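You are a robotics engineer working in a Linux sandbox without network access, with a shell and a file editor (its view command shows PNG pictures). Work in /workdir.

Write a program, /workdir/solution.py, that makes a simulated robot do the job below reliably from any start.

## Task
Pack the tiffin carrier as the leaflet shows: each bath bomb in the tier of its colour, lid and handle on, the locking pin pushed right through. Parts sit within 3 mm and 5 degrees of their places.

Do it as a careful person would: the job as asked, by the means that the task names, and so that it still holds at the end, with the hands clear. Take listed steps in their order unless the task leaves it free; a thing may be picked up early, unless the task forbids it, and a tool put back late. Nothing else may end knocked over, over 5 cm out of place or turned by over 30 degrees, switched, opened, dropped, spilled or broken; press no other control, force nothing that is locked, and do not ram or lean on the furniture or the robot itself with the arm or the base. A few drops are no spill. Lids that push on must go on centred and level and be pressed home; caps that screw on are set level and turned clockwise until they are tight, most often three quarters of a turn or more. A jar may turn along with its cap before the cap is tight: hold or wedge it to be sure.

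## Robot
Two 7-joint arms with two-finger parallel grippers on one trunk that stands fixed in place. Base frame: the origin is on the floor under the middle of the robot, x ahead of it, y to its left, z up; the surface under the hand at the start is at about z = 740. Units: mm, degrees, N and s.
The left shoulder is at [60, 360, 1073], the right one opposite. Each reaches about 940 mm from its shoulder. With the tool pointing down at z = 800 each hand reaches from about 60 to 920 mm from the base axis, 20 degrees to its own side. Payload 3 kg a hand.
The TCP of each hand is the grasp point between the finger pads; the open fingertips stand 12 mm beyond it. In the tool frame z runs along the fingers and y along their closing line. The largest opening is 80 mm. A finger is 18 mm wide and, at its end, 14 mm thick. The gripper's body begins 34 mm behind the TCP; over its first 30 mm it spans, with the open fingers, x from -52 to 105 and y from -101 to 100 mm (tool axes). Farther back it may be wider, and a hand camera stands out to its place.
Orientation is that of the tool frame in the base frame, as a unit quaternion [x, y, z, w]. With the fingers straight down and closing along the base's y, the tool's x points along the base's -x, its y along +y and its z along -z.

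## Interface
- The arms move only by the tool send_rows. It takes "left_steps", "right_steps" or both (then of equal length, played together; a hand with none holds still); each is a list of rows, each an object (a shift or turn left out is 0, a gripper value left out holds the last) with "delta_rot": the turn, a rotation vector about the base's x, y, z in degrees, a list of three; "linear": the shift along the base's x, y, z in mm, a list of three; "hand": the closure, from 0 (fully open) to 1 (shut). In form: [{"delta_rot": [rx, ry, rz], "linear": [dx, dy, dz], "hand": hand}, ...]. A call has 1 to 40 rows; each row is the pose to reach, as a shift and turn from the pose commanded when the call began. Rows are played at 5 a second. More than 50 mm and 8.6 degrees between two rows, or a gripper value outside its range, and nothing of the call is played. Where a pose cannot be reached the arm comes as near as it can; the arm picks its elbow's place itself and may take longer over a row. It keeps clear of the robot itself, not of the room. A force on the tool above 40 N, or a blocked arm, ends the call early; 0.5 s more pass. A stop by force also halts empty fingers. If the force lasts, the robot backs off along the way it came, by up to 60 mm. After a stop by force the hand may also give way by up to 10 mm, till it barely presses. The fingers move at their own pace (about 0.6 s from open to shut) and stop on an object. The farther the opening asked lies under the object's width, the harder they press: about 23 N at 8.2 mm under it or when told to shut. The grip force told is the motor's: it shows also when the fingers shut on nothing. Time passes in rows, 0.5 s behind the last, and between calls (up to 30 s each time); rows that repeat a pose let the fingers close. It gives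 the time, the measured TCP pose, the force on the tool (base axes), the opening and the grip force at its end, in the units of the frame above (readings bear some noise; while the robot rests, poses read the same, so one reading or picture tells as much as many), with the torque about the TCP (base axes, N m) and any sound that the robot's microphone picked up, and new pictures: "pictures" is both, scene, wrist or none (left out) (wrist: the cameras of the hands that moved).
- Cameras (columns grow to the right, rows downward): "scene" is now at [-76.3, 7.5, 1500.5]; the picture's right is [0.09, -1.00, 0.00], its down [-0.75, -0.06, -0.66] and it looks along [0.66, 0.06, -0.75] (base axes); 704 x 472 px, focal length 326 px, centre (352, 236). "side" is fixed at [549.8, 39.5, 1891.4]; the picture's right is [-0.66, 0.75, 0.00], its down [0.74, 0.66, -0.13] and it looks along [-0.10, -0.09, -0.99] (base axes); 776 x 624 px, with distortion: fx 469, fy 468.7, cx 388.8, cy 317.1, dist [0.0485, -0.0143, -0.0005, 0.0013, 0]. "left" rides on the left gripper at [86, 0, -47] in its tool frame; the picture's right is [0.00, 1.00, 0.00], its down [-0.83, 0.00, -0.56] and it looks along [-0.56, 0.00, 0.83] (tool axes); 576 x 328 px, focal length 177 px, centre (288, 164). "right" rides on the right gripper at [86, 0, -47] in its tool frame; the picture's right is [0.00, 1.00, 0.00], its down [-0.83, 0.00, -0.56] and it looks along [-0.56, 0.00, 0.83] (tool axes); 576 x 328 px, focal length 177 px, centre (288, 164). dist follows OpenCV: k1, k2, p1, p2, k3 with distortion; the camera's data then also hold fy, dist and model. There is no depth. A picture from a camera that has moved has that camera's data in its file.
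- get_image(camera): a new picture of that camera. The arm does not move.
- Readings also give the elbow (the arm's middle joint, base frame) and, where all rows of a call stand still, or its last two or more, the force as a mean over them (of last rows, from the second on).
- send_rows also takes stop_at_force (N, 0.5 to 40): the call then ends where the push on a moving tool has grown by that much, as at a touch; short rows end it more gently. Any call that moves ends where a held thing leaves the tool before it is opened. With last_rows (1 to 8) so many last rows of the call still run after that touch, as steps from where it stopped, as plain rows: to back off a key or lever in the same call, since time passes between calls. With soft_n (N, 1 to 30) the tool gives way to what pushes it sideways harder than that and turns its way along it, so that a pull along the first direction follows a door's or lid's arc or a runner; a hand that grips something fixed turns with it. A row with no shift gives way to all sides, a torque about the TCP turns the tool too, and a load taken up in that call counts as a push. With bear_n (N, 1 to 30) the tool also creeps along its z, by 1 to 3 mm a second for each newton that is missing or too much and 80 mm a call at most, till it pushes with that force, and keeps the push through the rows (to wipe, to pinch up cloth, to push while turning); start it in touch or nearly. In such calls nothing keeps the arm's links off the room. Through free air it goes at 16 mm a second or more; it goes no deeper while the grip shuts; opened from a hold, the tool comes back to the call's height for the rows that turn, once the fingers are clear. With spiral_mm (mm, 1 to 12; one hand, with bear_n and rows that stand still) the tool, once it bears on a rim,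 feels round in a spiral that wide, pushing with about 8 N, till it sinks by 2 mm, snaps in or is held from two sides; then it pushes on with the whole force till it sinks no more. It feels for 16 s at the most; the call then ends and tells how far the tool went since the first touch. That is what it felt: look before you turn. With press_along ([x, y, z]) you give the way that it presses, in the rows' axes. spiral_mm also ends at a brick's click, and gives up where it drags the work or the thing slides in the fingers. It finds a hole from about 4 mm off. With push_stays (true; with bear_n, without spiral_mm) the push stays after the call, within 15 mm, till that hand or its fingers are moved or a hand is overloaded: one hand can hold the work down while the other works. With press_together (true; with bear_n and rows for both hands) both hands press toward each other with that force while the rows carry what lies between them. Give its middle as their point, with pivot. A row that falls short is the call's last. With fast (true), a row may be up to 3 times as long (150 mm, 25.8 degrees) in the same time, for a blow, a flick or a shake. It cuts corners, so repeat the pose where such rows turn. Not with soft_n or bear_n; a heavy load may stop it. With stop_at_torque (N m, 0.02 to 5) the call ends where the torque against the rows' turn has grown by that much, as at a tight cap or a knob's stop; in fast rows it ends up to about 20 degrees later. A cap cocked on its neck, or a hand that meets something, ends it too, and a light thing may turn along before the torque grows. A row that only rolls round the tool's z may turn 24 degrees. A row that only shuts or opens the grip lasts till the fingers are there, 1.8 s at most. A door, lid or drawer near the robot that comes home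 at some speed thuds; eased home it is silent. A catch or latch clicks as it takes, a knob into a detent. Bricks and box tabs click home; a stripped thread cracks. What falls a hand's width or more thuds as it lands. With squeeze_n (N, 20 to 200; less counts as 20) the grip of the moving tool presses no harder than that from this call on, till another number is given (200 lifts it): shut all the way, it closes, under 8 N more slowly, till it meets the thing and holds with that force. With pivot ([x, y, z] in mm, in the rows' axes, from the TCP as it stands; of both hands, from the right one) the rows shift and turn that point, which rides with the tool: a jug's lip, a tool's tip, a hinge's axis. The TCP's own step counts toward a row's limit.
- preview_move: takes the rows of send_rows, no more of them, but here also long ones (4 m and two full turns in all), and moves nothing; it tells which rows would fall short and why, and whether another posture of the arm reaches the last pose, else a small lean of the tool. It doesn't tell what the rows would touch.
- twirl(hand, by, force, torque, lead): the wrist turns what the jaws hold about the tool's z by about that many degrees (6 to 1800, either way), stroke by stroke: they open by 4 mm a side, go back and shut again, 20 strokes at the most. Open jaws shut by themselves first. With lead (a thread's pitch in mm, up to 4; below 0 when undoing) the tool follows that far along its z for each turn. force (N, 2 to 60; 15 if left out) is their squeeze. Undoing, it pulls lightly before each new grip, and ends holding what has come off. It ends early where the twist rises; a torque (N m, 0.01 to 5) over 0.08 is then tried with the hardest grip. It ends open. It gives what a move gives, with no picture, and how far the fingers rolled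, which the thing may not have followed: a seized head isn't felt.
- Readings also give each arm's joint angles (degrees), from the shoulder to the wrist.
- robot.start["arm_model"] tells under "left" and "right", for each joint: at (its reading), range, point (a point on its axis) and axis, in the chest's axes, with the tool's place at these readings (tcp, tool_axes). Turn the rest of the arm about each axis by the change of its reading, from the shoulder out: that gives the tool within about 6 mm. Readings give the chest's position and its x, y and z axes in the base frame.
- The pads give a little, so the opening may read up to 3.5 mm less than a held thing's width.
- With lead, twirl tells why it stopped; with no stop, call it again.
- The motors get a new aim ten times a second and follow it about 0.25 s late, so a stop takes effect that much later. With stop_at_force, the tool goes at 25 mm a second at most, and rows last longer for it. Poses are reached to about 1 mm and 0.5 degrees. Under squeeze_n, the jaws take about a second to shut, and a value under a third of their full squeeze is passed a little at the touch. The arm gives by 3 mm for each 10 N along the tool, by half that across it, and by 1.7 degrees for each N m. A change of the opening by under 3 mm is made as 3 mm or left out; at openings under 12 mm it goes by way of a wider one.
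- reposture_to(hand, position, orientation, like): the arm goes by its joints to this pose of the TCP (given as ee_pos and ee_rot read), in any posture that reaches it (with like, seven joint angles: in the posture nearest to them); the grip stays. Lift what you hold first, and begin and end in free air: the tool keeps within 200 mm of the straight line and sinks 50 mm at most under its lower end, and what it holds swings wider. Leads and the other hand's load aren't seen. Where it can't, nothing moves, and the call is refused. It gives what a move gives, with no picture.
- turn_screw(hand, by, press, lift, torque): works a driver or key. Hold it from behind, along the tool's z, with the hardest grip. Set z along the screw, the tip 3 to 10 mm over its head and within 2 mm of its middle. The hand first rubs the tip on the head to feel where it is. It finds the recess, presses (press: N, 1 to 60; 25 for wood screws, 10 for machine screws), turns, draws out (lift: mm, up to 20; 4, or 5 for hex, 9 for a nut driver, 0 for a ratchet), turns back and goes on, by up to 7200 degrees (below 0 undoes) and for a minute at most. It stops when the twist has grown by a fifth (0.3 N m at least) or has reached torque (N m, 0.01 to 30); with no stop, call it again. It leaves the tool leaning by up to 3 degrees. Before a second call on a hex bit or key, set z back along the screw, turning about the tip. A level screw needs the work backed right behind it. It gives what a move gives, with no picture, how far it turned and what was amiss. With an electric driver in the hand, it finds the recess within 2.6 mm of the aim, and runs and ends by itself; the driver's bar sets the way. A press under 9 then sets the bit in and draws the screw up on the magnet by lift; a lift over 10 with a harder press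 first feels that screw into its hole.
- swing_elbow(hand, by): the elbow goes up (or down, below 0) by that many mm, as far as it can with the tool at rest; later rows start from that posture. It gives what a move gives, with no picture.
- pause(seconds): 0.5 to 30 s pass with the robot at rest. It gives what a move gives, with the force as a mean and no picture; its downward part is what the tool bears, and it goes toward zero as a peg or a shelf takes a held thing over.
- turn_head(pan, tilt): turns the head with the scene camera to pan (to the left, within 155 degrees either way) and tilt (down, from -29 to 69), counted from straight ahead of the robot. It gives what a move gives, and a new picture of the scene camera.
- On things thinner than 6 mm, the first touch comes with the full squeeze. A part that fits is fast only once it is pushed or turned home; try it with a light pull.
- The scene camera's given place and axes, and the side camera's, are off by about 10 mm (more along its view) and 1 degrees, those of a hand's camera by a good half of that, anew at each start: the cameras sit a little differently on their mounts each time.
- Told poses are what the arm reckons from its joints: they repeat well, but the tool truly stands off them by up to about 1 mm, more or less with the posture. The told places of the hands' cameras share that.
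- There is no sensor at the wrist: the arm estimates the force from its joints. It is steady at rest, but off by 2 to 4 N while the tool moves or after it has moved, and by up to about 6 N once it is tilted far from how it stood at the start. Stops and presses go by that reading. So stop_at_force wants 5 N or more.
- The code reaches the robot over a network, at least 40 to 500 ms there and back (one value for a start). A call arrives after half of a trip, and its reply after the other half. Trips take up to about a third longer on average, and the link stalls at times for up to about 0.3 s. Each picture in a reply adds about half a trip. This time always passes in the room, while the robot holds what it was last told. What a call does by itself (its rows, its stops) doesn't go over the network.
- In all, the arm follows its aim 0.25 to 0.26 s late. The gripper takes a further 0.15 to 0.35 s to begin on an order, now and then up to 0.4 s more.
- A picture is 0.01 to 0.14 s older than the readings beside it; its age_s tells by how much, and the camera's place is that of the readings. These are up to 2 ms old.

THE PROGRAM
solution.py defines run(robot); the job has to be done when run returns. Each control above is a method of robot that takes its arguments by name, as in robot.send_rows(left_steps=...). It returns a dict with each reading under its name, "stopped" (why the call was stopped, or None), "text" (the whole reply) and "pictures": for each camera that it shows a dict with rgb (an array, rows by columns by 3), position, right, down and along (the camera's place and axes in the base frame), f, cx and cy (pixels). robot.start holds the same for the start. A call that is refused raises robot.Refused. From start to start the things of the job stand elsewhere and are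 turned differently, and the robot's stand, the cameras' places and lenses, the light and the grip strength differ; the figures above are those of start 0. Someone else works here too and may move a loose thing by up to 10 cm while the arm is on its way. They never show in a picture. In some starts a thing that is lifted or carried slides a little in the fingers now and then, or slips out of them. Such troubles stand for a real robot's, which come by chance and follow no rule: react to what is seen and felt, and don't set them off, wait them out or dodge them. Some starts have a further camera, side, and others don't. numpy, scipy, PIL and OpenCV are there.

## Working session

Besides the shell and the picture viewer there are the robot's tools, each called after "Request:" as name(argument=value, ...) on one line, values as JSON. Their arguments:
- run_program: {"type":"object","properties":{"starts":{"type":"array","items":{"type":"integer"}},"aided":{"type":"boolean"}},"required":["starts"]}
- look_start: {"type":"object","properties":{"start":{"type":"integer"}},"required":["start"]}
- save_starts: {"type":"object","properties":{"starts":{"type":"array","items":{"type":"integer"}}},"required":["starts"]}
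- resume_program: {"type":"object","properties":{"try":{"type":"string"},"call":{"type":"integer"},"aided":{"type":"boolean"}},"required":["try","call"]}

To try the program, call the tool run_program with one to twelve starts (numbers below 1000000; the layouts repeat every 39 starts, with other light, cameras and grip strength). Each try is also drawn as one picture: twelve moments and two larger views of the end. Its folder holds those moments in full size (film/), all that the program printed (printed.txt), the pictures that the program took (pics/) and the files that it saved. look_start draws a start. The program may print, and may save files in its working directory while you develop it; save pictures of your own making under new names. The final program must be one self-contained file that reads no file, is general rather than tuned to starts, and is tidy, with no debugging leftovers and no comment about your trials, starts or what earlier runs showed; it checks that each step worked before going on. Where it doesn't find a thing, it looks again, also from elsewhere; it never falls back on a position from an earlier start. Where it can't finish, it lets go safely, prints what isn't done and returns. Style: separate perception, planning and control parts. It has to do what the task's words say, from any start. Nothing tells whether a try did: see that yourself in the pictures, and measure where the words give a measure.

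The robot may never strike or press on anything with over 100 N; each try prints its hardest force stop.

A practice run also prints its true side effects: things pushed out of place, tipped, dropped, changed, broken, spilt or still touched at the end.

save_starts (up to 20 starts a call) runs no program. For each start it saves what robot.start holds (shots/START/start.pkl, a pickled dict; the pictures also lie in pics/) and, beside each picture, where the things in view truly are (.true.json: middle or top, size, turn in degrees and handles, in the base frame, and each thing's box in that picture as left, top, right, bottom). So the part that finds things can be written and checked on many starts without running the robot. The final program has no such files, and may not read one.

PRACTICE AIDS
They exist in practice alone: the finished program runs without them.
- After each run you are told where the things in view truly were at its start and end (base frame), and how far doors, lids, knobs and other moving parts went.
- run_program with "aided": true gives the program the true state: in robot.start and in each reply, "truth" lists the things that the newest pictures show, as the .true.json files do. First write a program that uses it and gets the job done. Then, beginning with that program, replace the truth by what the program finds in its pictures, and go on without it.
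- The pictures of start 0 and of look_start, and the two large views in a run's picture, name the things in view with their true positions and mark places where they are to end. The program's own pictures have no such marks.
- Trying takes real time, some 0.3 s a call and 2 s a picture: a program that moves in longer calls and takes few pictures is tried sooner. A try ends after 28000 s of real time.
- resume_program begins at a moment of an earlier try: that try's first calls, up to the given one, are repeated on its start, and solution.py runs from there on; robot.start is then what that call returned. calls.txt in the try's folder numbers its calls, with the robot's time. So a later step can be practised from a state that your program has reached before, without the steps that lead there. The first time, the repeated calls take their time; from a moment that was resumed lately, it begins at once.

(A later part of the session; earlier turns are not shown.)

View /workdir/dev/m0.png

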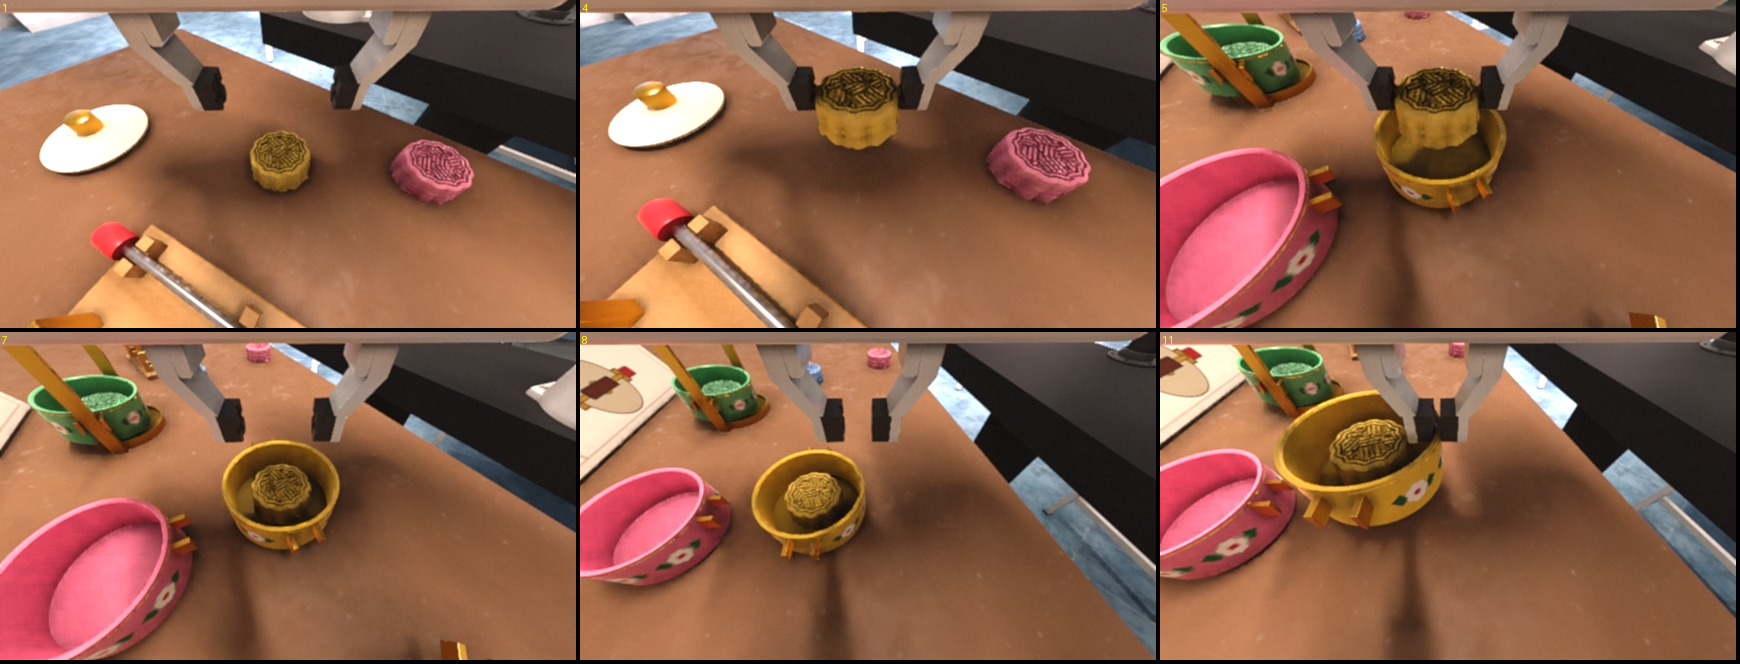

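```bash
cd /workdir && ls && ls src dev runs && wc -l src/*.py && cat src/a_geometry.py
```

```text
dev
pics
runs
shots
solution.py
src
start0
dev:
a.png
b.png
ba0.py
build.py
cal0.pkl
chroma.py
colstat.py
common.py
dimfit.py
e1.py
e2.py
e3.py
e4.py
e5.py
e6.py
e7.py
found0.pkl
found11.pkl
found16.pkl
found18.pkl
found19.pkl
found24.pkl
found27.pkl
found3.pkl
found34.pkl
found37.pkl
found4.pkl
found6.pkl
lg.sh
lib0.py
lib1.py
list.py
m0.png
m1.png
models_dev.py
mont.py
rv.py
show.py
t_cal.py
t_find.py
t_ov.py
t_plan.py
t_r2.py
t_reach.py
t_yaw.py
tail.py
x1.py

runs:
003_start0
004_start0
005_start0
006_start0
007_start0
008_start3
009_start0
009_start11
009_start16
009_start18
009_start19
009_start24
009_start27
009_start3
009_start34
009_start37
009_start4
009_start6
010_start0
011_start0
012_start0
013_start0
014_start0
015_start0
016_start0
017_start0
018_start0
019_start0
020_start0

src:
a_geometry.py
b_models.py
c_perception.py
c_scene.py
d_kinematics.py
e_planning.py
f_control.py
g_job.py
  167 src/a_geometry.py
  174 src/b_models.py
  184 src/c_perception.py
  255 src/c_scene.py
   76 src/d_kinematics.py
  270 src/e_planning.py
   96 src/f_control.py
  241 src/g_job.py
 1463 total
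"""Packs a tiffin carrier with two arms and their hand cameras.

Sections: geometry, models of the parts, perception, planning, control, and the job itself.
Units are mm, degrees and N. A pose is a 4 x 4 matrix.
"""
import itertools
from collections import namedtuple
from functools import cached_property, lru_cache

import cv2
import numpy as np
from numpy.linalg import inv, norm
from scipy.ndimage import median_filter
from scipy.spatial import ConvexHull, KDTree
from scipy.spatial.transform import Rotation

# ======================================================================================
# Geometry
# ======================================================================================

X, Y, Z = np.eye(3)


def unit(v):
    v = np.asarray(v, float)
    return v / np.maximum(norm(v, axis=-1, keepdims=True), 1e-12)


def pose(position=(0, 0, 0), rotation=np.eye(3)):
    result = np.eye(4)
    result[:3, :3], result[:3, 3] = rotation, position
    return result


def shift(x=0.0, y=0.0, z=0.0):
    return pose((x, y, z))


def spin(axis, degrees=1.0):
    return pose(rotation=Rotation.from_rotvec(np.asarray(axis, float) * degrees, degrees=True).as_matrix())


def carry(frame, points):
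    return np.asarray(points, float) @ frame[:3, :3].T + frame[:3, 3]


def difference(target, source):
    """The shift and the rotation vector that lead from one pose to another, as six numbers."""
    turn = Rotation.from_matrix(target[:3, :3] @ source[:3, :3].T).as_rotvec(degrees=True)
    return np.r_[target[:3, 3] - source[:3, 3], turn]


def moved(source, step):
    return pose(source[:3, 3] + step[:3], spin(step[3:])[:3, :3] @ source[:3, :3])


def bearing(direction):
    return np.degrees(np.arctan2(direction[1], direction[0]))


def angle_between(a, b):
    return np.degrees(np.arccos(np.clip(unit(a) @ unit(b), -1, 1)))


def wrap(degrees, period=360.0):
    return (degrees + period / 2) % period - period / 2


def box(xs, ys, zs):
    return np.array(list(itertools.product(xs, ys, zs)), float)


def rod(start, end, radius, end_radius=None):
    """The corners of a cylinder or a cone's frustum."""
    start, end = np.array(start, float), np.array(end, float)
    along = unit(end - start)
    across = unit(np.cross(along, Y if abs(along[1]) < 0.9 else X))
    sides = 48 if radius > 15 else 20
    angles = np.arange(sides)[:, None] * 2 * np.pi / sides
    ring = (np.cos(angles) * across + np.sin(angles) * np.cross(along, across)) * (1 + 3.3 / sides ** 2)
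    return np.vstack([start + ring * radius, end + ring * (radius if end_radius is None else end_radius)])


class Solid:
    """A convex body of one material, from which a convex hollow may be taken away."""

    def __init__(self, material, corners, hollow=None):
        self.material = material
        self.hull = ConvexHull(corners)
        self.corners = self.hull.points
        self.planes = np.unique(self.hull.equations.round(5), axis=0)
        self.hollow = None if hollow is None else Solid(material, hollow)
        self.centre = (self.corners.min(0) + self.corners.max(0)) / 2
        self.radius = norm(self.corners - self.centre, axis=1).max()

    def at(self, frame):
        return Solid(self.material, carry(frame, self.corners), self.hollow and carry(frame, self.hollow.corners))

    @cached_property
    def edges(self):
        """The edges in short pieces: each piece's two ends and the normals of its two faces."""
        hull, found = self.hull, []
        for face, neighbours in enumerate(hull.neighbors):
            for k, other in enumerate(neighbours):
                first, second = hull.equations[face, :3], hull.equations[other, :3]
                if other > face and first @ second < 0.9999:
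                    start, end = self.corners[np.delete(hull.simplices[face], k)]
                    stops = np.linspace(start, end, int(norm(end - start) / 15) + 2)
                    found += [[a, b, first, second] for a, b in zip(stops, stops[1:])]
        return np.array(found).transpose(1, 0, 2)

    @cached_property
    def skin(self):
        """Points spread over the convex surface, and the normals there."""
        spacing = 3.0 if self.radius < 120 else 8.0
        points, normals = [], []
        for triangle, plane in zip(self.corners[self.hull.simplices], self.hull.equations):
            n = int(norm(triangle - np.roll(triangle, 1, 0), axis=1).max() / spacing) + 1
            i, j = np.triu_indices(n + 1)
            points.append(np.column_stack([i, j - i, n - j]) @ triangle / n)
            normals.append(np.tile(plane[:3], (len(i), 1)))
        points, normals = np.vstack(points), np.vstack(normals)
        _, first = np.unique(np.round(points / spacing), axis=0, return_index=True)
        return points[first], normals[first]

    @cached_property
    def surface(self):
        """Points spread over the real surface, the hollow's included."""
        points = np.vstack([self.skin[0], self.corners] + ([self.hollow.skin[0]] if self.hollow else []))
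        return points[self.distance(points) < 0.05]

    def distance(self, points):
        """Signed distance to the surface; off the corners it is somewhat too small."""
        outer = (points @ self.planes[:, :3].T + self.planes[:, 3]).max(-1)
        return outer if self.hollow is None else np.maximum(outer, -self.hollow.distance(points))

    def span(self, eye, rays):
        slope = rays @ self.planes[:, :3].T
        reach = -(self.planes[:, :3] @ eye + self.planes[:, 3]) / np.where(slope == 0, 1e-12, slope)
        return np.where(slope < 0, reach, -np.inf).max(1), np.where(slope < 0, np.inf, reach).min(1)

    def first_hit(self, eye, rays):
        """How far each unit ray from the eye runs before it meets the solid."""
        result = np.full(len(rays), np.inf)
        to_centre = self.centre - eye
        near = np.flatnonzero(to_centre @ to_centre - (rays @ to_centre) ** 2 < self.radius ** 2)
        if len(near):
            enter, leave = self.span(eye, rays[near])
            if self.hollow:
                hollow_enter, hollow_leave = self.hollow.span(eye, rays[near])
                enter = np.where((hollow_enter <= enter) & (enter < hollow_leave), hollow_leave, enter)
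            result[near] = np.where((enter < leave) & (enter > 0), enter, np.inf)
        return result

    def outline(self, eye, focal):
        """Points on the contour as the eye sees it, about three pixels apart, with tangents and outward normals."""
        start, end, first, second = self.edges
        sight = eye - start
        seen = ((sight * first).sum(1) > 0) != ((sight * second).sum(1) > 0)
        start, along, outward, sight = start[seen], (end - start)[seen], unit(first + second)[seen], sight[seen]
        pixels = norm(np.cross(along, unit(sight)), axis=1) * focal / norm(sight + along / -2, axis=1)
        counts = np.diff(np.round(np.cumsum(np.r_[0, np.minimum(pixels / 3, 60)]))).astype(int)
        edge = np.repeat(np.arange(len(counts)), counts)
        fraction = (np.arange(len(edge)) - (np.cumsum(counts) - counts)[edge] + 0.5) / counts[edge]
        return start[edge] + along[edge] * fraction[:, None], unit(along[edge]), outward[edge]
```

```bash
cd /workdir && cat src/b_models.py
```

```text
# ======================================================================================
# Models of the parts and of the hands
# ======================================================================================

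TABLE = 740.0
COLOURS = ("green", "yellow", "pink", "blue")  # the leaflet's order, from the bottom up
HANDS = ("left", "right")
DOWN = spin(Y, 180)  # the tool, pointing straight down
FINGER_REACH = 12.0  # of the fingertips beyond the TCP
CAMERA = shift(86, 0, -47) @ spin(Y, -34)  # on the tool; it looks along its z

# Heights above each part's own underside.
TIER_FLOOR, TIER_RIM, TIER_FOOT, LUG_BOTTOM = 7.0, 38.0, 4.0, 22.5
FRAME_RIM, UPRIGHT_TOP, UPRIGHT_HOLE = 9.8, 187.7, 177.5
SOCKET_WINDOW, GRIP_AXIS = 12.5, 67.3
BOMB_TOP = 22.0
# Along the pin, whose origin is where the head meets the shaft.
SOCKET_FACE, SHAFT = 53.0, 119.0

ROUND, TWOFOLD = [spin(Z, yaw) for yaw in range(0, 360, 20)], [spin(Z, 0), spin(Z, 180)]

Grasp = namedtuple("Grasp", "tool width opening release cost")
Grasp.__doc__ = "The tool's pose on a part, the part's width there, the opening before, the widening after, a handicap."


class Thing:
    """A rigid thing. Its pose is told in its parent: the base frame (None), a hand (its name) or another thing."""

    def __init__(self, name, solids, stances=(np.eye(4),), twins=(np.eye(4),), grasps=()):
        self.name, self.solids, self.grasps = name, solids, grasps
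        self.stances = stances  # how it may lie about, each as its pose over a point of the table; the plainest first
        self.twins = twins  # turns that leave it looking the same
        self.pose = self.parent = None
        self.gripped = None  # its pose in the hand when it was taken, or after it last slid

    def __repr__(self):
        return self.name

    @property
    def lineage(self):
        """The thing itself, what it rests on or hangs in, and so on outward."""
        return [self] + (self.parent.lineage if isinstance(self.parent, Thing) else [self.parent])

    @property
    def known(self):
        return all(thing.pose is not None for thing in self.lineage[:-1])

    @property
    def holder(self):
        return self.lineage[-1]

    def parent_pose(self, tools):
        if isinstance(self.parent, Thing):
            return self.parent.placed(tools)
        return np.eye(4) if self.parent is None else tools[self.parent]

    def placed(self, tools):
        """Its pose in the base frame, with the hands at the given poses."""
        return self.parent_pose(tools) @ self.pose

    def put(self, placed, parent, tools):
        self.parent = parent
        self.pose = inv(self.parent_pose(tools)) @ placed

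    @cached_property
    def corners(self):
        return np.vstack([solid.corners for solid in self.solids])

    @cached_property
    def cloud(self):
        return np.vstack([solid.surface for solid in self.solids])


def mirrored(material, corners, axes="x"):
    """The solid and its mirror images across the named axes."""
    signs = [(1, -1) if axis in axes else (1,) for axis in "xyz"]
    return [Solid(material, corners * sign) for sign in itertools.product(*signs)]


def disc(bottom, top, radius, top_radius=None):
    return rod(Z * bottom, Z * top, radius, top_radius)


def from_above(point, yaw=0, tilt=0):
    """The tool at a point, turned about the vertical, and tilted about its closing line toward its camera."""
    return pose(point) @ spin(Z, yaw) @ spin(Y, -tilt) @ DOWN


def make_bomb(colour):
    # Only its top is gripped, for the fingers have little room inside the tier.
    grasps = [Grasp(from_above(Z * (BOMB_TOP - 9.5 + FINGER_REACH), yaw), 47.5, 62, 3.1, 0) for yaw in range(0, 360, 20)]
    return Thing(f"{colour} bath bomb", [Solid(colour, disc(0, 20.5, 24.6, 23.3))], twins=ROUND, grasps=grasps)


def make_tier(colour):
    cup = Solid(colour, disc(TIER_FOOT, TIER_RIM, 44), hollow=disc(TIER_FLOOR, 60, 40.8))
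    lug = np.vstack([box((42.6, 54), (7.8, 11.1), (LUG_BOTTOM + 4, 34)), box((42.6, 54), (10.7, 11.1), (LUG_BOTTOM,))])
    # The wall is pinched between the lugs, with the fingertips above the bath bomb.
    grasps = [Grasp(from_above((0, side * 42.2, TIER_RIM - 6.7 + FINGER_REACH), yaw), 3.5, 16, 9, 0)
              for side in (1, -1) for yaw in (0, 180)]
    solids = [cup, Solid(colour, disc(0, TIER_FOOT, 39.5)), *mirrored("brass", lug, "xy")]
    return Thing(f"{colour} tier", solids, twins=TWOFOLD, grasps=grasps)


def make_frame():
    base = Solid("brass", disc(0, FRAME_RIM, 44), hollow=disc(4, 20, 40.8))
    upright = np.vstack([box((45.8, 49.2), (-6.6, 6.6), (0, 182)), box((46, 49), (-3.8, 3.8), (UPRIGHT_TOP,))])
    return Thing("frame", [base, *mirrored("brass", upright)], twins=TWOFOLD)


def make_lid():
    dome = Solid("white", np.vstack([disc(TIER_FOOT, 6.7, 44), disc(6.7, 14, 30, 12)]))
    solids = [dome, Solid("white", disc(0, TIER_FOOT, 39.5)), Solid("brass", disc(14, 28, 10))]
    grasps = [Grasp(from_above(Z * 29.5, yaw), 19, 36, 10, 0) for yaw in range(0, 360, 20)]
    return Thing("lid", solids, twins=ROUND, grasps=grasps)


def make_handle():
    solids = [Solid("grip", rod((-27.5, 0, GRIP_AXIS), (27.5, 0, GRIP_AXIS), 7.7))]
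    solids += mirrored("brass", box((42, SOCKET_FACE), (-10.4, 10.4), (0, 27.1)))
    bend = [(32 + 15.5 * np.cos(a), 0, GRIP_AXIS - 15.5 * (1 - np.sin(a))) for a in np.radians([0, 30, 60, 90])]
    bow = [(47.5, 0, 27.1), *bend, (26.5, 0, GRIP_AXIS)]
    for start, end in zip(bow, bow[1:]):
        solids += mirrored("brass", rod(start, end, 2.8))
    grasps = [Grasp(from_above(Z * (GRIP_AXIS + 2), yaw, tilt), 14.5, 36, 12, abs(tilt) / 20)
              for yaw in (0, 180) for tilt in (0, -15, 15, -30, 30)]
    # A handle that lies on its side is taken slantwise by a socket, so that the same grip can set it upright.
    grasps += [Grasp(from_above((side * 47.5, 0, 20), yaw, tilt) @ shift(z=-3), 10, 24, 8, 4)
               for side in (1, -1) for yaw in (90, -90) for tilt in (-55, -45, -35, 35, 45, 55)]
    stances = [np.eye(4), shift(z=8), shift(0, 35, 10.4) @ spin(X, 92.5)]
    return Thing("handle", solids, stances, TWOFOLD, grasps)


def make_pin():
    solids = [Solid("red", rod(X * -19.5, X * 0, 6.9)), Solid("steel", rod(X * 0, X * (SHAFT - 5), 2.3)),
              Solid("steel", rod(X * (SHAFT - 5), X * SHAFT, 2.3, 1.1))]
    # The hand leans back from the tip, clear of the handle and with its camera over the shaft.
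    grasps = [Grasp(from_above((-12 - lift * 0.3, 0, lift), 180, -tilt), 13, 28, 10, lift / 4 + (45 - tilt) / 10)
              for lift in (3, 6, 9.5) for tilt in (25, 30, 35, 40, 45)]
    stances = [shift(z=6.6) @ spin(Y, 2.2), shift(z=22.1)]
    return Thing("locking pin", solids, stances, [spin(X, roll) for roll in (0, -15, 15, -30, 30, -45, 45)], grasps)


def make_rest():
    blocks = [box((x - 4, x + 4), (-33, -13), (8, 24)) for x in (-30, 45)]
    return Thing("handle rest", [Solid("wood", corners) for corners in [box((-65, 65), (-37.5, 37.5), (0, 8)), *blocks]])


def make_leaflet():
    sheet = np.vstack([box((-210, 210), (0, 4), (0,)), box((-210, 210), (152, 156), (266,))])
    return Thing("leaflet", [Solid("paper", sheet)])


@lru_cache(None)
def fingers(opening):
    tip = box((-9, 9), (0, 13.2), (-7, FINGER_REACH))
    root = np.vstack([box((-9, 9), (0, 14), (-7,)), box((-10.5, 10.5), (0, 26.5), (-36, -20))])
    return [solid for corners in (tip, root) for solid in mirrored("hand", corners + Y * opening / 2, "y")]


PALM = [Solid("hand", corners) for corners in (
    np.vstack([box((-18, 18), (-103, 103), (-34,)), box((-31, 31), (-103, 103), (-100, -92))]),  # body
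    box((-52, -20), (-16, 16), (-85, -45)),  # connector
    np.vstack([box((74, 93), (-14, 14), (-48,)), box((74, 108), (-14, 14), (-83, -66))]),  # camera
    np.vstack([box((25,), (-10, 10), (-108, -85)), box((85,), (-10, 10), (-85, -62))]),  # its stalk
    np.vstack([disc(-160, -100, 45), box((-30, 30), (-97, 60), (-150, -112))]),  # flange
    disc(-295, -160, 46))]  # wrist


def hand_solids(opening):
    return fingers(round(opening)) + PALM
```

```bash
cd /workdir && cat src/c_perception.py
```

```text
# ======================================================================================
# Perception
# ======================================================================================

# Each material's hues, as (log red/green, log green/blue) less the table's own.
PALETTE = {
    "table": [(0.0, 0.0)],
    "green": [(-0.91, 0.13), (-0.68, 0.0)],
    "blue": [(-0.72, -0.66), (-0.55, -0.53)],
    "pink": [(0.5, -0.55), (0.25, -0.46)],
    "brass": [(-0.1, 0.46), (0.15, 0.5), (-0.05, 0.8)],
    "red": [(0.75, -0.45), (1.0, -0.4)],
    "grip": [(0.2, -0.12), (0.35, -0.1)],
    "white": [(-0.26, -0.23)],
    "wood": [(-0.03, 0.17)],
}
LOOKS_LIKE = {"yellow": "brass", "steel": "white", "paper": "white"}
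CONFUSED_WITH = {"pink": ("red",), "brass": ("wood",)}


def sample(image, pixels, border=0.0):
    """The image's values at pixel positions of any shape, interpolated."""
    flat = pixels.reshape(-1, 2).astype(np.float32)
    width = 1024
    grid = np.zeros((-(-len(flat) // width) * width, 2), np.float32)
    grid[:len(flat)] = flat
    values = cv2.remap(image, grid.reshape(-1, width, 2), None, cv2.INTER_LINEAR, borderValue=(border,) * 3)
    return values.reshape((-1,) + image.shape[2:])[:len(flat)].reshape(pixels.shape[:-1] + image.shape[2:])


class Eye:
    """What is known of one hand's camera: how it really sits on its mount, and how it shows the table's colour."""

    def __init__(self):
        self.correction = np.eye(4)
        self.table_hues = []


class View:
    """One picture of a hand's camera, with the state of both hands at that moment."""

    def __init__(self, picture, eye, hand, tools, openings):
        axes = np.column_stack([picture["right"], picture["down"], picture["along"]])
        self.told = pose(picture["position"], Rotation.from_matrix(axes).as_matrix())
        self.focal, self.middle = picture["f"], np.array([picture["cx"], picture["cy"]]) - 0.5
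        self.rgb = np.asarray(picture["rgb"], np.float32)
        self.eye, self.hand, self.tools, self.openings = eye, hand, tools, openings
        self.maps = {}
        logs = np.log(cv2.GaussianBlur(self.rgb, (0, 0), 0.7) + 4)
        self.hue = logs[..., :2] - logs[..., 1:]
        if len(eye.table_hues) < 6:
            brown = self.hue[(np.abs(self.hue - (0.36, 0.32)) < 0.22).all(-1)]
            if len(brown) > 0.15 * self.hue[..., 0].size:
                eye.table_hues.append(np.median(brown, 0))

    @property
    def camera(self):
        return self.told @ self.eye.correction

    def place(self, thing):
        return thing.placed(self.tools)

    def project(self, points):
        return self.pixels(carry(inv(self.camera), points))

    def pixels(self, local):
        pixels = local[..., :2] / np.maximum(local[..., 2:], 1.0) * self.focal + self.middle
        return np.where(local[..., 2:] > 10, pixels, -1e3)

    def rays(self, pixels):
        flat = np.column_stack([(pixels - self.middle) / self.focal, np.ones(len(pixels))])
        return unit(flat @ self.camera[:3, :3].T)

    @cached_property
    def open_sight(self):
        """1 where the picture isn't covered by the camera's own hand."""
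        mask = np.ones(self.rgb.shape[:2], np.float32)
        for solid in fingers(round(self.openings[self.hand])):
            outline = cv2.convexHull(self.project(carry(self.tools[self.hand], solid.corners)).astype(np.int32))
            cv2.fillConvexPoly(mask, outline, 0.0)
        mask[-16:] = 0
        return cv2.erode(mask, np.ones((5, 5)), borderValue=0)

    @cached_property
    def palette_gaps(self):
        hue = self.hue - np.median(self.eye.table_hues or [(0.3, 0.32)], 0).astype(np.float32)
        red, blue = cv2.split(hue)
        return {name: np.minimum.reduce([cv2.magnitude(red - a, blue - b) for a, b in hues])
                for name, hues in PALETTE.items()}

    def material(self, name):
        """How much each pixel looks like the material, from 0 to 1."""
        name = LOOKS_LIKE.get(name, name)
        if name not in self.maps:
            ignored = {name, *CONFUSED_WITH.get(name, ())}
            rival = np.minimum.reduce([gap for other, gap in self.palette_gaps.items() if other not in ignored])
            self.maps[name] = np.clip(0.5 + (rival - self.palette_gaps[name]) / 0.2, 0, 1) * self.open_sight
        return self.maps[name]

    def trace(self, pixels, things):
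        """The range and the material of what the models put at each pixel."""
        rays, eye = self.rays(pixels), self.camera[:3, 3]
        ranges, materials = np.full(len(rays), np.inf), np.full(len(rays), "", "U8")
        bodies = [(thing.solids, self.place(thing)) for thing in things]
        bodies += [(hand_solids(self.openings[hand]), tool) for hand, tool in self.tools.items() if hand != self.hand]
        for solids, frame in bodies:
            local_eye, local_rays = carry(inv(frame), eye), rays @ frame[:3, :3]
            for solid in solids:
                hits = solid.first_hit(local_eye, local_rays)
                materials[hits < ranges] = LOOKS_LIKE.get(solid.material, solid.material)
                ranges = np.minimum(ranges, hits)
        return ranges, materials


class Contour:
    """The stretches of a thing's outline that one view should show against some other material."""

    def __init__(self, view, thing, things):
        self.view, self.thing = view, thing
        frame, camera = view.place(thing), view.camera
        pieces = [solid.outline(carry(inv(frame), camera[:3, 3]), view.focal) for solid in thing.solids]
        local, tangents, outward = (np.vstack(part) for part in zip(*pieces))
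        materials = np.repeat([LOOKS_LIKE.get(s.material, s.material) for s in thing.solids], [len(p[0]) for p in pieces])
        points = carry(frame, local)
        pixels = view.project(points)
        along = unit(view.project(carry(frame, local + 0.1 * tangents)) - pixels)
        normals = along[:, ::-1] * (1, -1)
        normals *= np.sign(((view.project(carry(frame, local + 0.1 * outward)) - pixels) * normals).sum(1))[:, None]
        keep = np.flatnonzero(sample(view.open_sight, pixels) > 0.99) if len(pixels) else []
        if len(keep):
            own_range = norm(points[keep] - camera[:3, 3], axis=1)
            probes = np.vstack([pixels[keep] + reach * normals[keep] for reach in (-0.4, 1.0, 2.5)])
            ranges, seen = (v.reshape(3, -1) for v in view.trace(probes, things))
            in_front = ranges < own_range - 4
            visible = (seen[0] == materials[keep]) & ~(in_front[0] & in_front[1])
            keep = keep[visible & (seen[1:] != materials[keep]).all(0) & ~in_front[1:].any(0)]
        self.local, self.normals, self.materials = local[keep], normals[keep], materials[keep]

    def __len__(self):
        return len(self.local)

    def contrast(self, pixels, reach):
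        """How much more the inner side of each outline point looks like its material than the outer side."""
        result = np.zeros(pixels.shape[:-1], np.float32)
        for name in np.unique(self.materials):
            mine, image = self.materials == name, self.view.material(name)
            at, step = pixels[..., mine, :], self.normals[mine] * reach
            result[..., mine] = sample(image, at - step) - sample(image, at + step)
        return result

    def measure(self, reach):
        """Looks across the outline for the picture's edge. Gives its offset in pixels, and a weight."""
        pixels = self.view.project(carry(self.view.place(self.thing), self.local))
        steps = np.arange(-reach - 1.5, reach + 1.6, 0.5)
        line = pixels[:, None] + steps[:, None] * self.normals[:, None]
        sideways = self.normals[:, None, ::-1] * (1, -1)
        colours = sum(sample(self.view.rgb, line + k * sideways) for k in (-1, 0, 1)) / 3
        slopes = (colours[:, 4:] + colours[:, 3:-1] - colours[:, 1:-3] - colours[:, :-4]) / 2
        slopes /= colours.mean(1, keepdims=True) + 12
        shade = slopes.mean(-1)
        strength = np.sqrt(((slopes - shade[..., None]) ** 2).sum(-1) + (0.5 * shade) ** 2)
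        likeness = self.contrast(line[:, 2:-2].transpose(1, 0, 2), 1.5).T
        left, peak, right = strength[:, :-2], strength[:, 1:-1], strength[:, 2:]
        weights = (peak >= left) * (peak > right) * np.clip(peak / 0.08, 0, 1) * np.clip(likeness[:, 1:-1] * 2, 0, 1)
        best = (weights * np.sqrt(peak) / (1 + (steps[3:-3] / reach) ** 2)).argmax(1)
        left, peak, right, weights = (v[np.arange(len(best)), best] for v in (left, peak, right, weights))
        fine = np.clip(0.25 * (right - left) / np.maximum(2 * peak - left - right, 1e-6), -0.25, 0.25)
        return steps[3:-3][best] + fine, weights

    def gradients(self):
        """The outline points in the base frame, and the pixels that each moves outward per mm along the base's axes."""
        camera = self.view.camera
        points = carry(self.view.place(self.thing), self.local)
        local = carry(inv(camera), points)
        depth_part = -(self.normals * local[:, :2]).sum(1) / local[:, 2]
        return points, (np.column_stack([self.normals, depth_part]) * self.view.focal / local[:, 2:]) @ camera[:3, :3].T


def levers(points, gradients, frame, origin):
    """Pixels per mm and per degree of a motion about the origin, in the axes of the frame."""
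    turning = np.radians(np.cross(points - origin, gradients))
    return np.hstack([gradients @ frame[:3, :3], turning @ frame[:3, :3]])
```

```bash
cd /workdir && cat src/c_scene.py
```

```text
# How far a fit may move a thing, in mm and degrees along and about its parent's axes.
STANDING = np.array([4, 4, 0.05, 0.02, 0.02, 4])
LOOSE = np.array([3, 3, 3, 3, 3, 3])
GRIPPED = np.array([1.2, 1.5, 2.5, 2, 3, 1.5])
SEEN = 0.45  # the share of a thing's outline that has to lie on edges of the picture


class Scene:
    """All things of the job, and the means to find them and to measure their poses in pictures."""

    def __init__(self):
        self.frame, self.lid, self.handle, self.pin = make_frame(), make_lid(), make_handle(), make_pin()
        self.rest, self.leaflet = make_rest(), make_leaflet()
        self.tiers, self.bombs = [make_tier(c) for c in COLOURS], [make_bomb(c) for c in COLOURS]
        self.parts = [*self.tiers, *self.bombs, self.lid, self.frame, self.handle, self.pin]
        self.things = [*self.parts, self.rest, self.leaflet]

    def known(self):
        return [thing for thing in self.things if thing.known]

    def members(self, thing):
        """The thing and all that it carries."""
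        return [member for member in self.known() if thing in member.lineage]

    def held(self, hand):
        return next((part for part in self.parts if part.parent == hand), None)

    def slack(self, thing):
        if thing.parent in HANDS:
            return GRIPPED
        return STANDING if len(thing.stances) == 1 and thing.parent in (None, *self.tiers) else LOOSE

    def fit(self, views, things, reaches=(4, 2.5, 1.5), calibrate=False):
        """Moves the things till their outlines lie on the pictures' edges; with calibrate the cameras' mounts, too.

        Every picture but the last is allowed a small error of its arm's pose."""
        eyes = list({view.eye for view in views}) if calibrate else []
        slots = {item: 6 * k + np.arange(6) for k, item in enumerate([*things, *eyes, *views])}
        spreads = [self.slack(thing) for thing in things] + [np.repeat((6.0, 0.7), 3)] * len(eyes)
        for view in views:
            doubt = 1 if calibrate else 0.001 if view is views[-1] else 1 if view.hand == views[-1].hand else 3
            spreads.append(np.repeat((0.35, 0.05), 3) * doubt)
        stiffness, total = np.concatenate(spreads) ** -2.0, np.zeros(6 * len(slots))
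        for thing in things:
            if thing.parent in HANDS:
                total[slots[thing]] = difference(thing.pose @ inv(thing.gripped), np.eye(4))
        members = [member for member in self.known() if any(thing in member.lineage for thing in things)]
        for reach in reaches:
            contours = [Contour(view, member, self.known()) for view in views for member in members]
            terms = [self.linearised(contour, reach, slots) for contour in contours if len(contour) >= 5]
            step = np.zeros_like(total)
            for tolerance in (reach, reach / 2, reach / 3, reach / 4):
                matrix, pull = np.diag(stiffness), -stiffness * total
                for columns, slopes, offsets, weights in terms:
                    weights = weights / (1 + ((offsets - slopes @ step[columns]) / tolerance) ** 2) / 0.8 ** 2
                    # An outline that is half a pixel too wide or too narrow all round says little about the range.
                    weighted = (slopes - weights @ slopes / (weights.sum() + 0.5 ** -2)) * weights[:, None]
                    matrix[np.ix_(columns, columns)] += weighted.T @ slopes
                    pull[columns] += weighted.T @ offsets
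                step = np.linalg.solve(matrix, pull)
            for thing in things:
                pivot = np.eye(4) if thing.parent in HANDS else thing.pose
                thing.pose = moved(pivot, step[slots[thing]]) @ inv(pivot) @ thing.pose
                if self.slack(thing) is STANDING:
                    height = TABLE if thing.parent is None else TIER_FLOOR
                    thing.pose = shift(*thing.pose[:2, 3], height) @ spin(Z, bearing(thing.pose[:, 0]))
            for eye in eyes:
                eye.correction = moved(eye.correction, step[slots[eye]])
            total += step
            for view in views:
                total[slots[view]] = 0

    @staticmethod
    def linearised(contour, reach, slots):
        """A contour's offsets from the picture's edges, and how they change with the unknowns that bear on them."""
        view = contour.view
        points, gradients = contour.gradients()
        blocks = {}
        for thing in filter(slots.__contains__, contour.thing.lineage):
            parent = thing.parent_pose(view.tools)
            blocks[thing] = levers(points, gradients, parent, (parent if thing.parent in HANDS else view.place(thing))[:3, 3])
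        if view.eye in slots:
            blocks[view.eye] = -levers(points, gradients, view.told, view.camera[:3, 3])
        if contour.thing.holder != view.hand:
            blocks[view] = -levers(points, gradients, np.eye(4), view.camera[:3, 3])
        return np.concatenate([slots[item] for item in blocks]), np.hstack(list(blocks.values())), *contour.measure(reach)

    def support(self, views, thing, tolerance=1.5):
        """The share of the visible outline of a thing and its load that lies on edges, and that outline's length."""
        hits = length = 0
        for view, member in itertools.product(views, self.members(thing)):
            contour = Contour(view, member, self.known())
            if len(contour):
                offsets, weights = contour.measure(max(2, tolerance))
                hits, length = hits + ((np.abs(offsets) < tolerance) & (weights > 0.25)).sum(), length + len(contour)
        return hits / (length + 5), length

    def likeness(self, thing):
        """The thing with its load as one body, whose topmost member comes first."""
        members = self.members(thing)
        if len(members) <= 1:
            return thing
        tools = dict.fromkeys(HANDS, np.eye(4))
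        frames = {member: inv(thing.placed(tools)) @ member.placed(tools) for member in members}
        members.sort(key=lambda member: -carry(frames[member], member.solids[0].centre)[2])
        solids = [solid.at(frames[member]) for member in members if member not in self.bombs for solid in member.solids]
        return Thing(thing.name, solids, thing.stances, thing.twins)

    def adopt(self, views, thing, matches):
        """Fits the thing from the likeliest of some (score, pose). Leaves it at the best, and gives its support."""
        matches, best = sorted(matches, key=lambda match: -match[0])[:3], (0.0, 0.0, None)
        for score, thing.pose in matches:
            if score > 0.6 * matches[0][0]:
                self.fit(views, [thing], (6, 4, 2.5))
                if thing in self.tiers and thing.parent is None:
                    thing.pose = thing.pose @ spin(Z, lug_bearing(views, thing))
                    self.fit(views, [thing], (2,))
                share = self.support(views, thing, 2)[0]
                best = max(best, (share * score, share, thing.pose), key=lambda match: match[0])
        thing.pose = best[2]
        return best[1]

    def find(self, views, thing, around=None, radius=150, least=SEEN):
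        """Seeks a thing on the table, everywhere or near a point. Where it isn't found, the old belief stays."""
        before, body = (thing.parent, thing.pose), self.likeness(thing)
        thing.parent = None
        matches = [climb(views, body, start, scatter_on_table) for start in sightings(views, body, around, radius)]
        if self.adopt(views, thing, matches) >= least:
            return True
        thing.parent, thing.pose = before
        return False

    def track(self, views, things):
        """Measures things that should be close to where they are believed. Gives those that the pictures don't bear out."""
        before = {thing: thing.pose for thing in things}
        self.fit(views, things, (6, 4, 2.5, 1.5))
        lost = []
        for thing in things:
            share, length = self.support(views, thing)
            if length < 30 or share < SEEN:
                thing.pose = before[thing]
                lost += [thing] * (length >= 30)
        return lost

    def find_in_hand(self, views, part):
        """Seeks a part that may have slid or turned between the fingers."""
        before, body = part.pose, self.likeness(part)
        body.parent = part.parent
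        score, part.gripped = climb(views, body, before, scatter_in_grip)
        found = self.adopt(views, part, [(score, part.gripped)]) >= SEEN
        part.pose = part.gripped = part.pose if found else before
        return found


@lru_cache(32)
def probes(thing):
    """For each material of a thing, points just inside and well outside its edges, with weights of either sign."""
    groups, rng = {}, np.random.default_rng(0)
    for solid in thing.solids:
        start, end, first, second = solid.edges
        pick = rng.choice(len(start), 200, p=norm(end - start, axis=1) / norm(end - start, axis=1).sum())
        middle, outward = (start + end)[pick] / 2, unit(first + second)[pick]
        depth = np.clip(0.25 * solid.radius, 5, 25)
        inner = middle - outward * min(0.4 * thickness(solid), depth)
        outer = middle + outward * depth
        free = np.min([part.distance(outer) for part in thing.solids if part.material == solid.material], 0) > depth / 2
        count = int(np.clip(solid.radius * 1.2, 8, 70))
        groups.setdefault(solid.material, []).append(np.stack([inner[free][:count], outer[free][:count]], 1))
    pairs = {material: np.vstack(group) for material, group in groups.items()}
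    shares = unit([len(pair) ** 0.25 for pair in pairs.values()]) ** 2
    return [(material, pair.reshape(-1, 3), np.tile((1, -1), len(pair)) * share / len(pair))
            for (material, pair), share in zip(pairs.items(), shares)]


def thickness(solid):
    return np.ptp(solid.corners @ solid.planes[:, :3].T, axis=0).min()


def resemblance(views, thing, poses):
    """For each pose, how much more the thing's inside than its surroundings look like its materials."""
    total = np.zeros(len(poses))
    for view in views:
        frames = (inv(view.camera) @ thing.parent_pose(view.tools) @ poses).astype(np.float32)
        for material, points, weights in probes(thing):
            local = points.astype(np.float32) @ frames[:, :3, :3].transpose(0, 2, 1) + frames[:, None, :3, 3]
            total += sample(view.material(material), view.pixels(local)) @ weights
    return total


def sightings(views, thing, around, radius):
    """Yields a pose for each spot of the table over which the pictures show the thing's main material."""
    mark, cell = thing.solids[0], 5.0
    grid = np.mgrid[150:1150:cell, -650:750:cell].transpose(1, 2, 0)
    for stance in thing.stances:
        centre = carry(stance, mark.centre)
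        points = np.dstack([grid, np.full(grid.shape[:2], TABLE + centre[2])])
        pixels = [view.project(points) for view in views]
        votes = sum(sample(view.material(mark.material), at) for view, at in zip(views, pixels))
        votes /= sum(sample(view.open_sight, at) for view, at in zip(views, pixels)) + 0.5
        size = 0.5 * mark.radius / cell
        votes = cv2.GaussianBlur(votes, (0, 0), size) - cv2.GaussianBlur(votes, (0, 0), 2 * size)
        if around is not None:
            votes[norm(grid - around[:2], axis=-1) > radius] = 0
        peaks = (votes == cv2.dilate(votes, np.ones((7, 7)))) & (votes > max(0.3 * votes.max(), 0.01))
        for spot in grid[peaks][np.argsort(-votes[peaks])[:4]]:
            yield shift(*(spot - centre[:2]), TABLE) @ stance


def scatter_on_table(thing, poses, scale, rng):
    """The poses, shifted and turned at random about the thing's main solid."""
    mark, count = thing.solids[0], len(poses)
    yaws = np.where(rng.random(count) < scale, rng.uniform(0, 360, count), rng.normal(0, 10 * scale, count))
    centres = poses[:, :3] @ (*mark.centre, 1)
    centres[:, :2] += rng.normal(0, scale * (4 + 0.15 * mark.radius), (count, 2))
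    poses[:, :3, :3] = Rotation.from_rotvec(np.outer(yaws, Z), degrees=True).as_matrix() @ poses[:, :3, :3]
    poses[:, :3, 3] = centres - poses[:, :3, :3] @ mark.centre
    return poses


def scatter_in_grip(thing, poses, scale, rng):
    """The poses, slid and turned at random in the plane of the finger pads."""
    steps = rng.normal(0, scale, (len(poses), 6)) * (5, 0.5, 5, 2, 12, 2)
    poses[:, :3] = Rotation.from_rotvec(steps[:, 3:], degrees=True).as_matrix() @ poses[:, :3]
    poses[:, :3, 3] += steps[:, :3]
    return poses


def climb(views, thing, start, scatter):
    """A random search from a pose toward more resemblance. Gives the best score and its pose."""
    rng, poses = np.random.default_rng(0), start[None]
    for scale in (1, 0.7, 0.5, 0.3, 0.15):
        parents = poses[rng.integers(len(poses), size=100 if thing.twins is ROUND else 240)]
        trials = np.vstack([poses, scatter(thing, parents, scale, rng)])
        scores = resemblance(views, thing, trials)
        poses = trials[np.argsort(-scores)[:8]]
    return scores.max(), poses[0]


def lug_bearing(views, tier):
    """How far the tier's lugs stand turned from where they are believed. They show as pairs of specks around it."""
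    angles, body, total = np.radians(np.arange(0, 360, 2)), Solid("", disc(0, TIER_RIM + 1, 45.5)), np.zeros(180)
    rings = np.array([np.column_stack([radius * np.cos(angles), radius * np.sin(angles), np.full(180, height)])
                      for radius in (48, 50, 52) for height in (28, 32)])
    for view in views:
        frame = view.place(tier)
        eye, pixels = carry(inv(frame), view.camera[:3, 3]), view.project(carry(frame, rings))
        clear = np.isinf(body.first_hit(eye, unit(rings.reshape(-1, 3) - eye))).reshape(-1, 180)
        clear &= sample(view.open_sight, pixels) > 0.99
        logs = np.log(sample(view.rgb, pixels) + 8)
        specks = np.minimum(norm(logs - median_filter(logs, (1, 21, 1), mode="wrap"), axis=-1), 0.5) * clear
        total += (specks - clear * specks.sum() / max(clear.sum(), 1)).mean(0) * min(1, 200 / norm(eye)) ** 2
    total = total[:90] + total[90:]
    return wrap(2.0 * (sum(np.roll(total, step) for step in (-6, -5, 5, 6)) - total).argmax(), 180)
```

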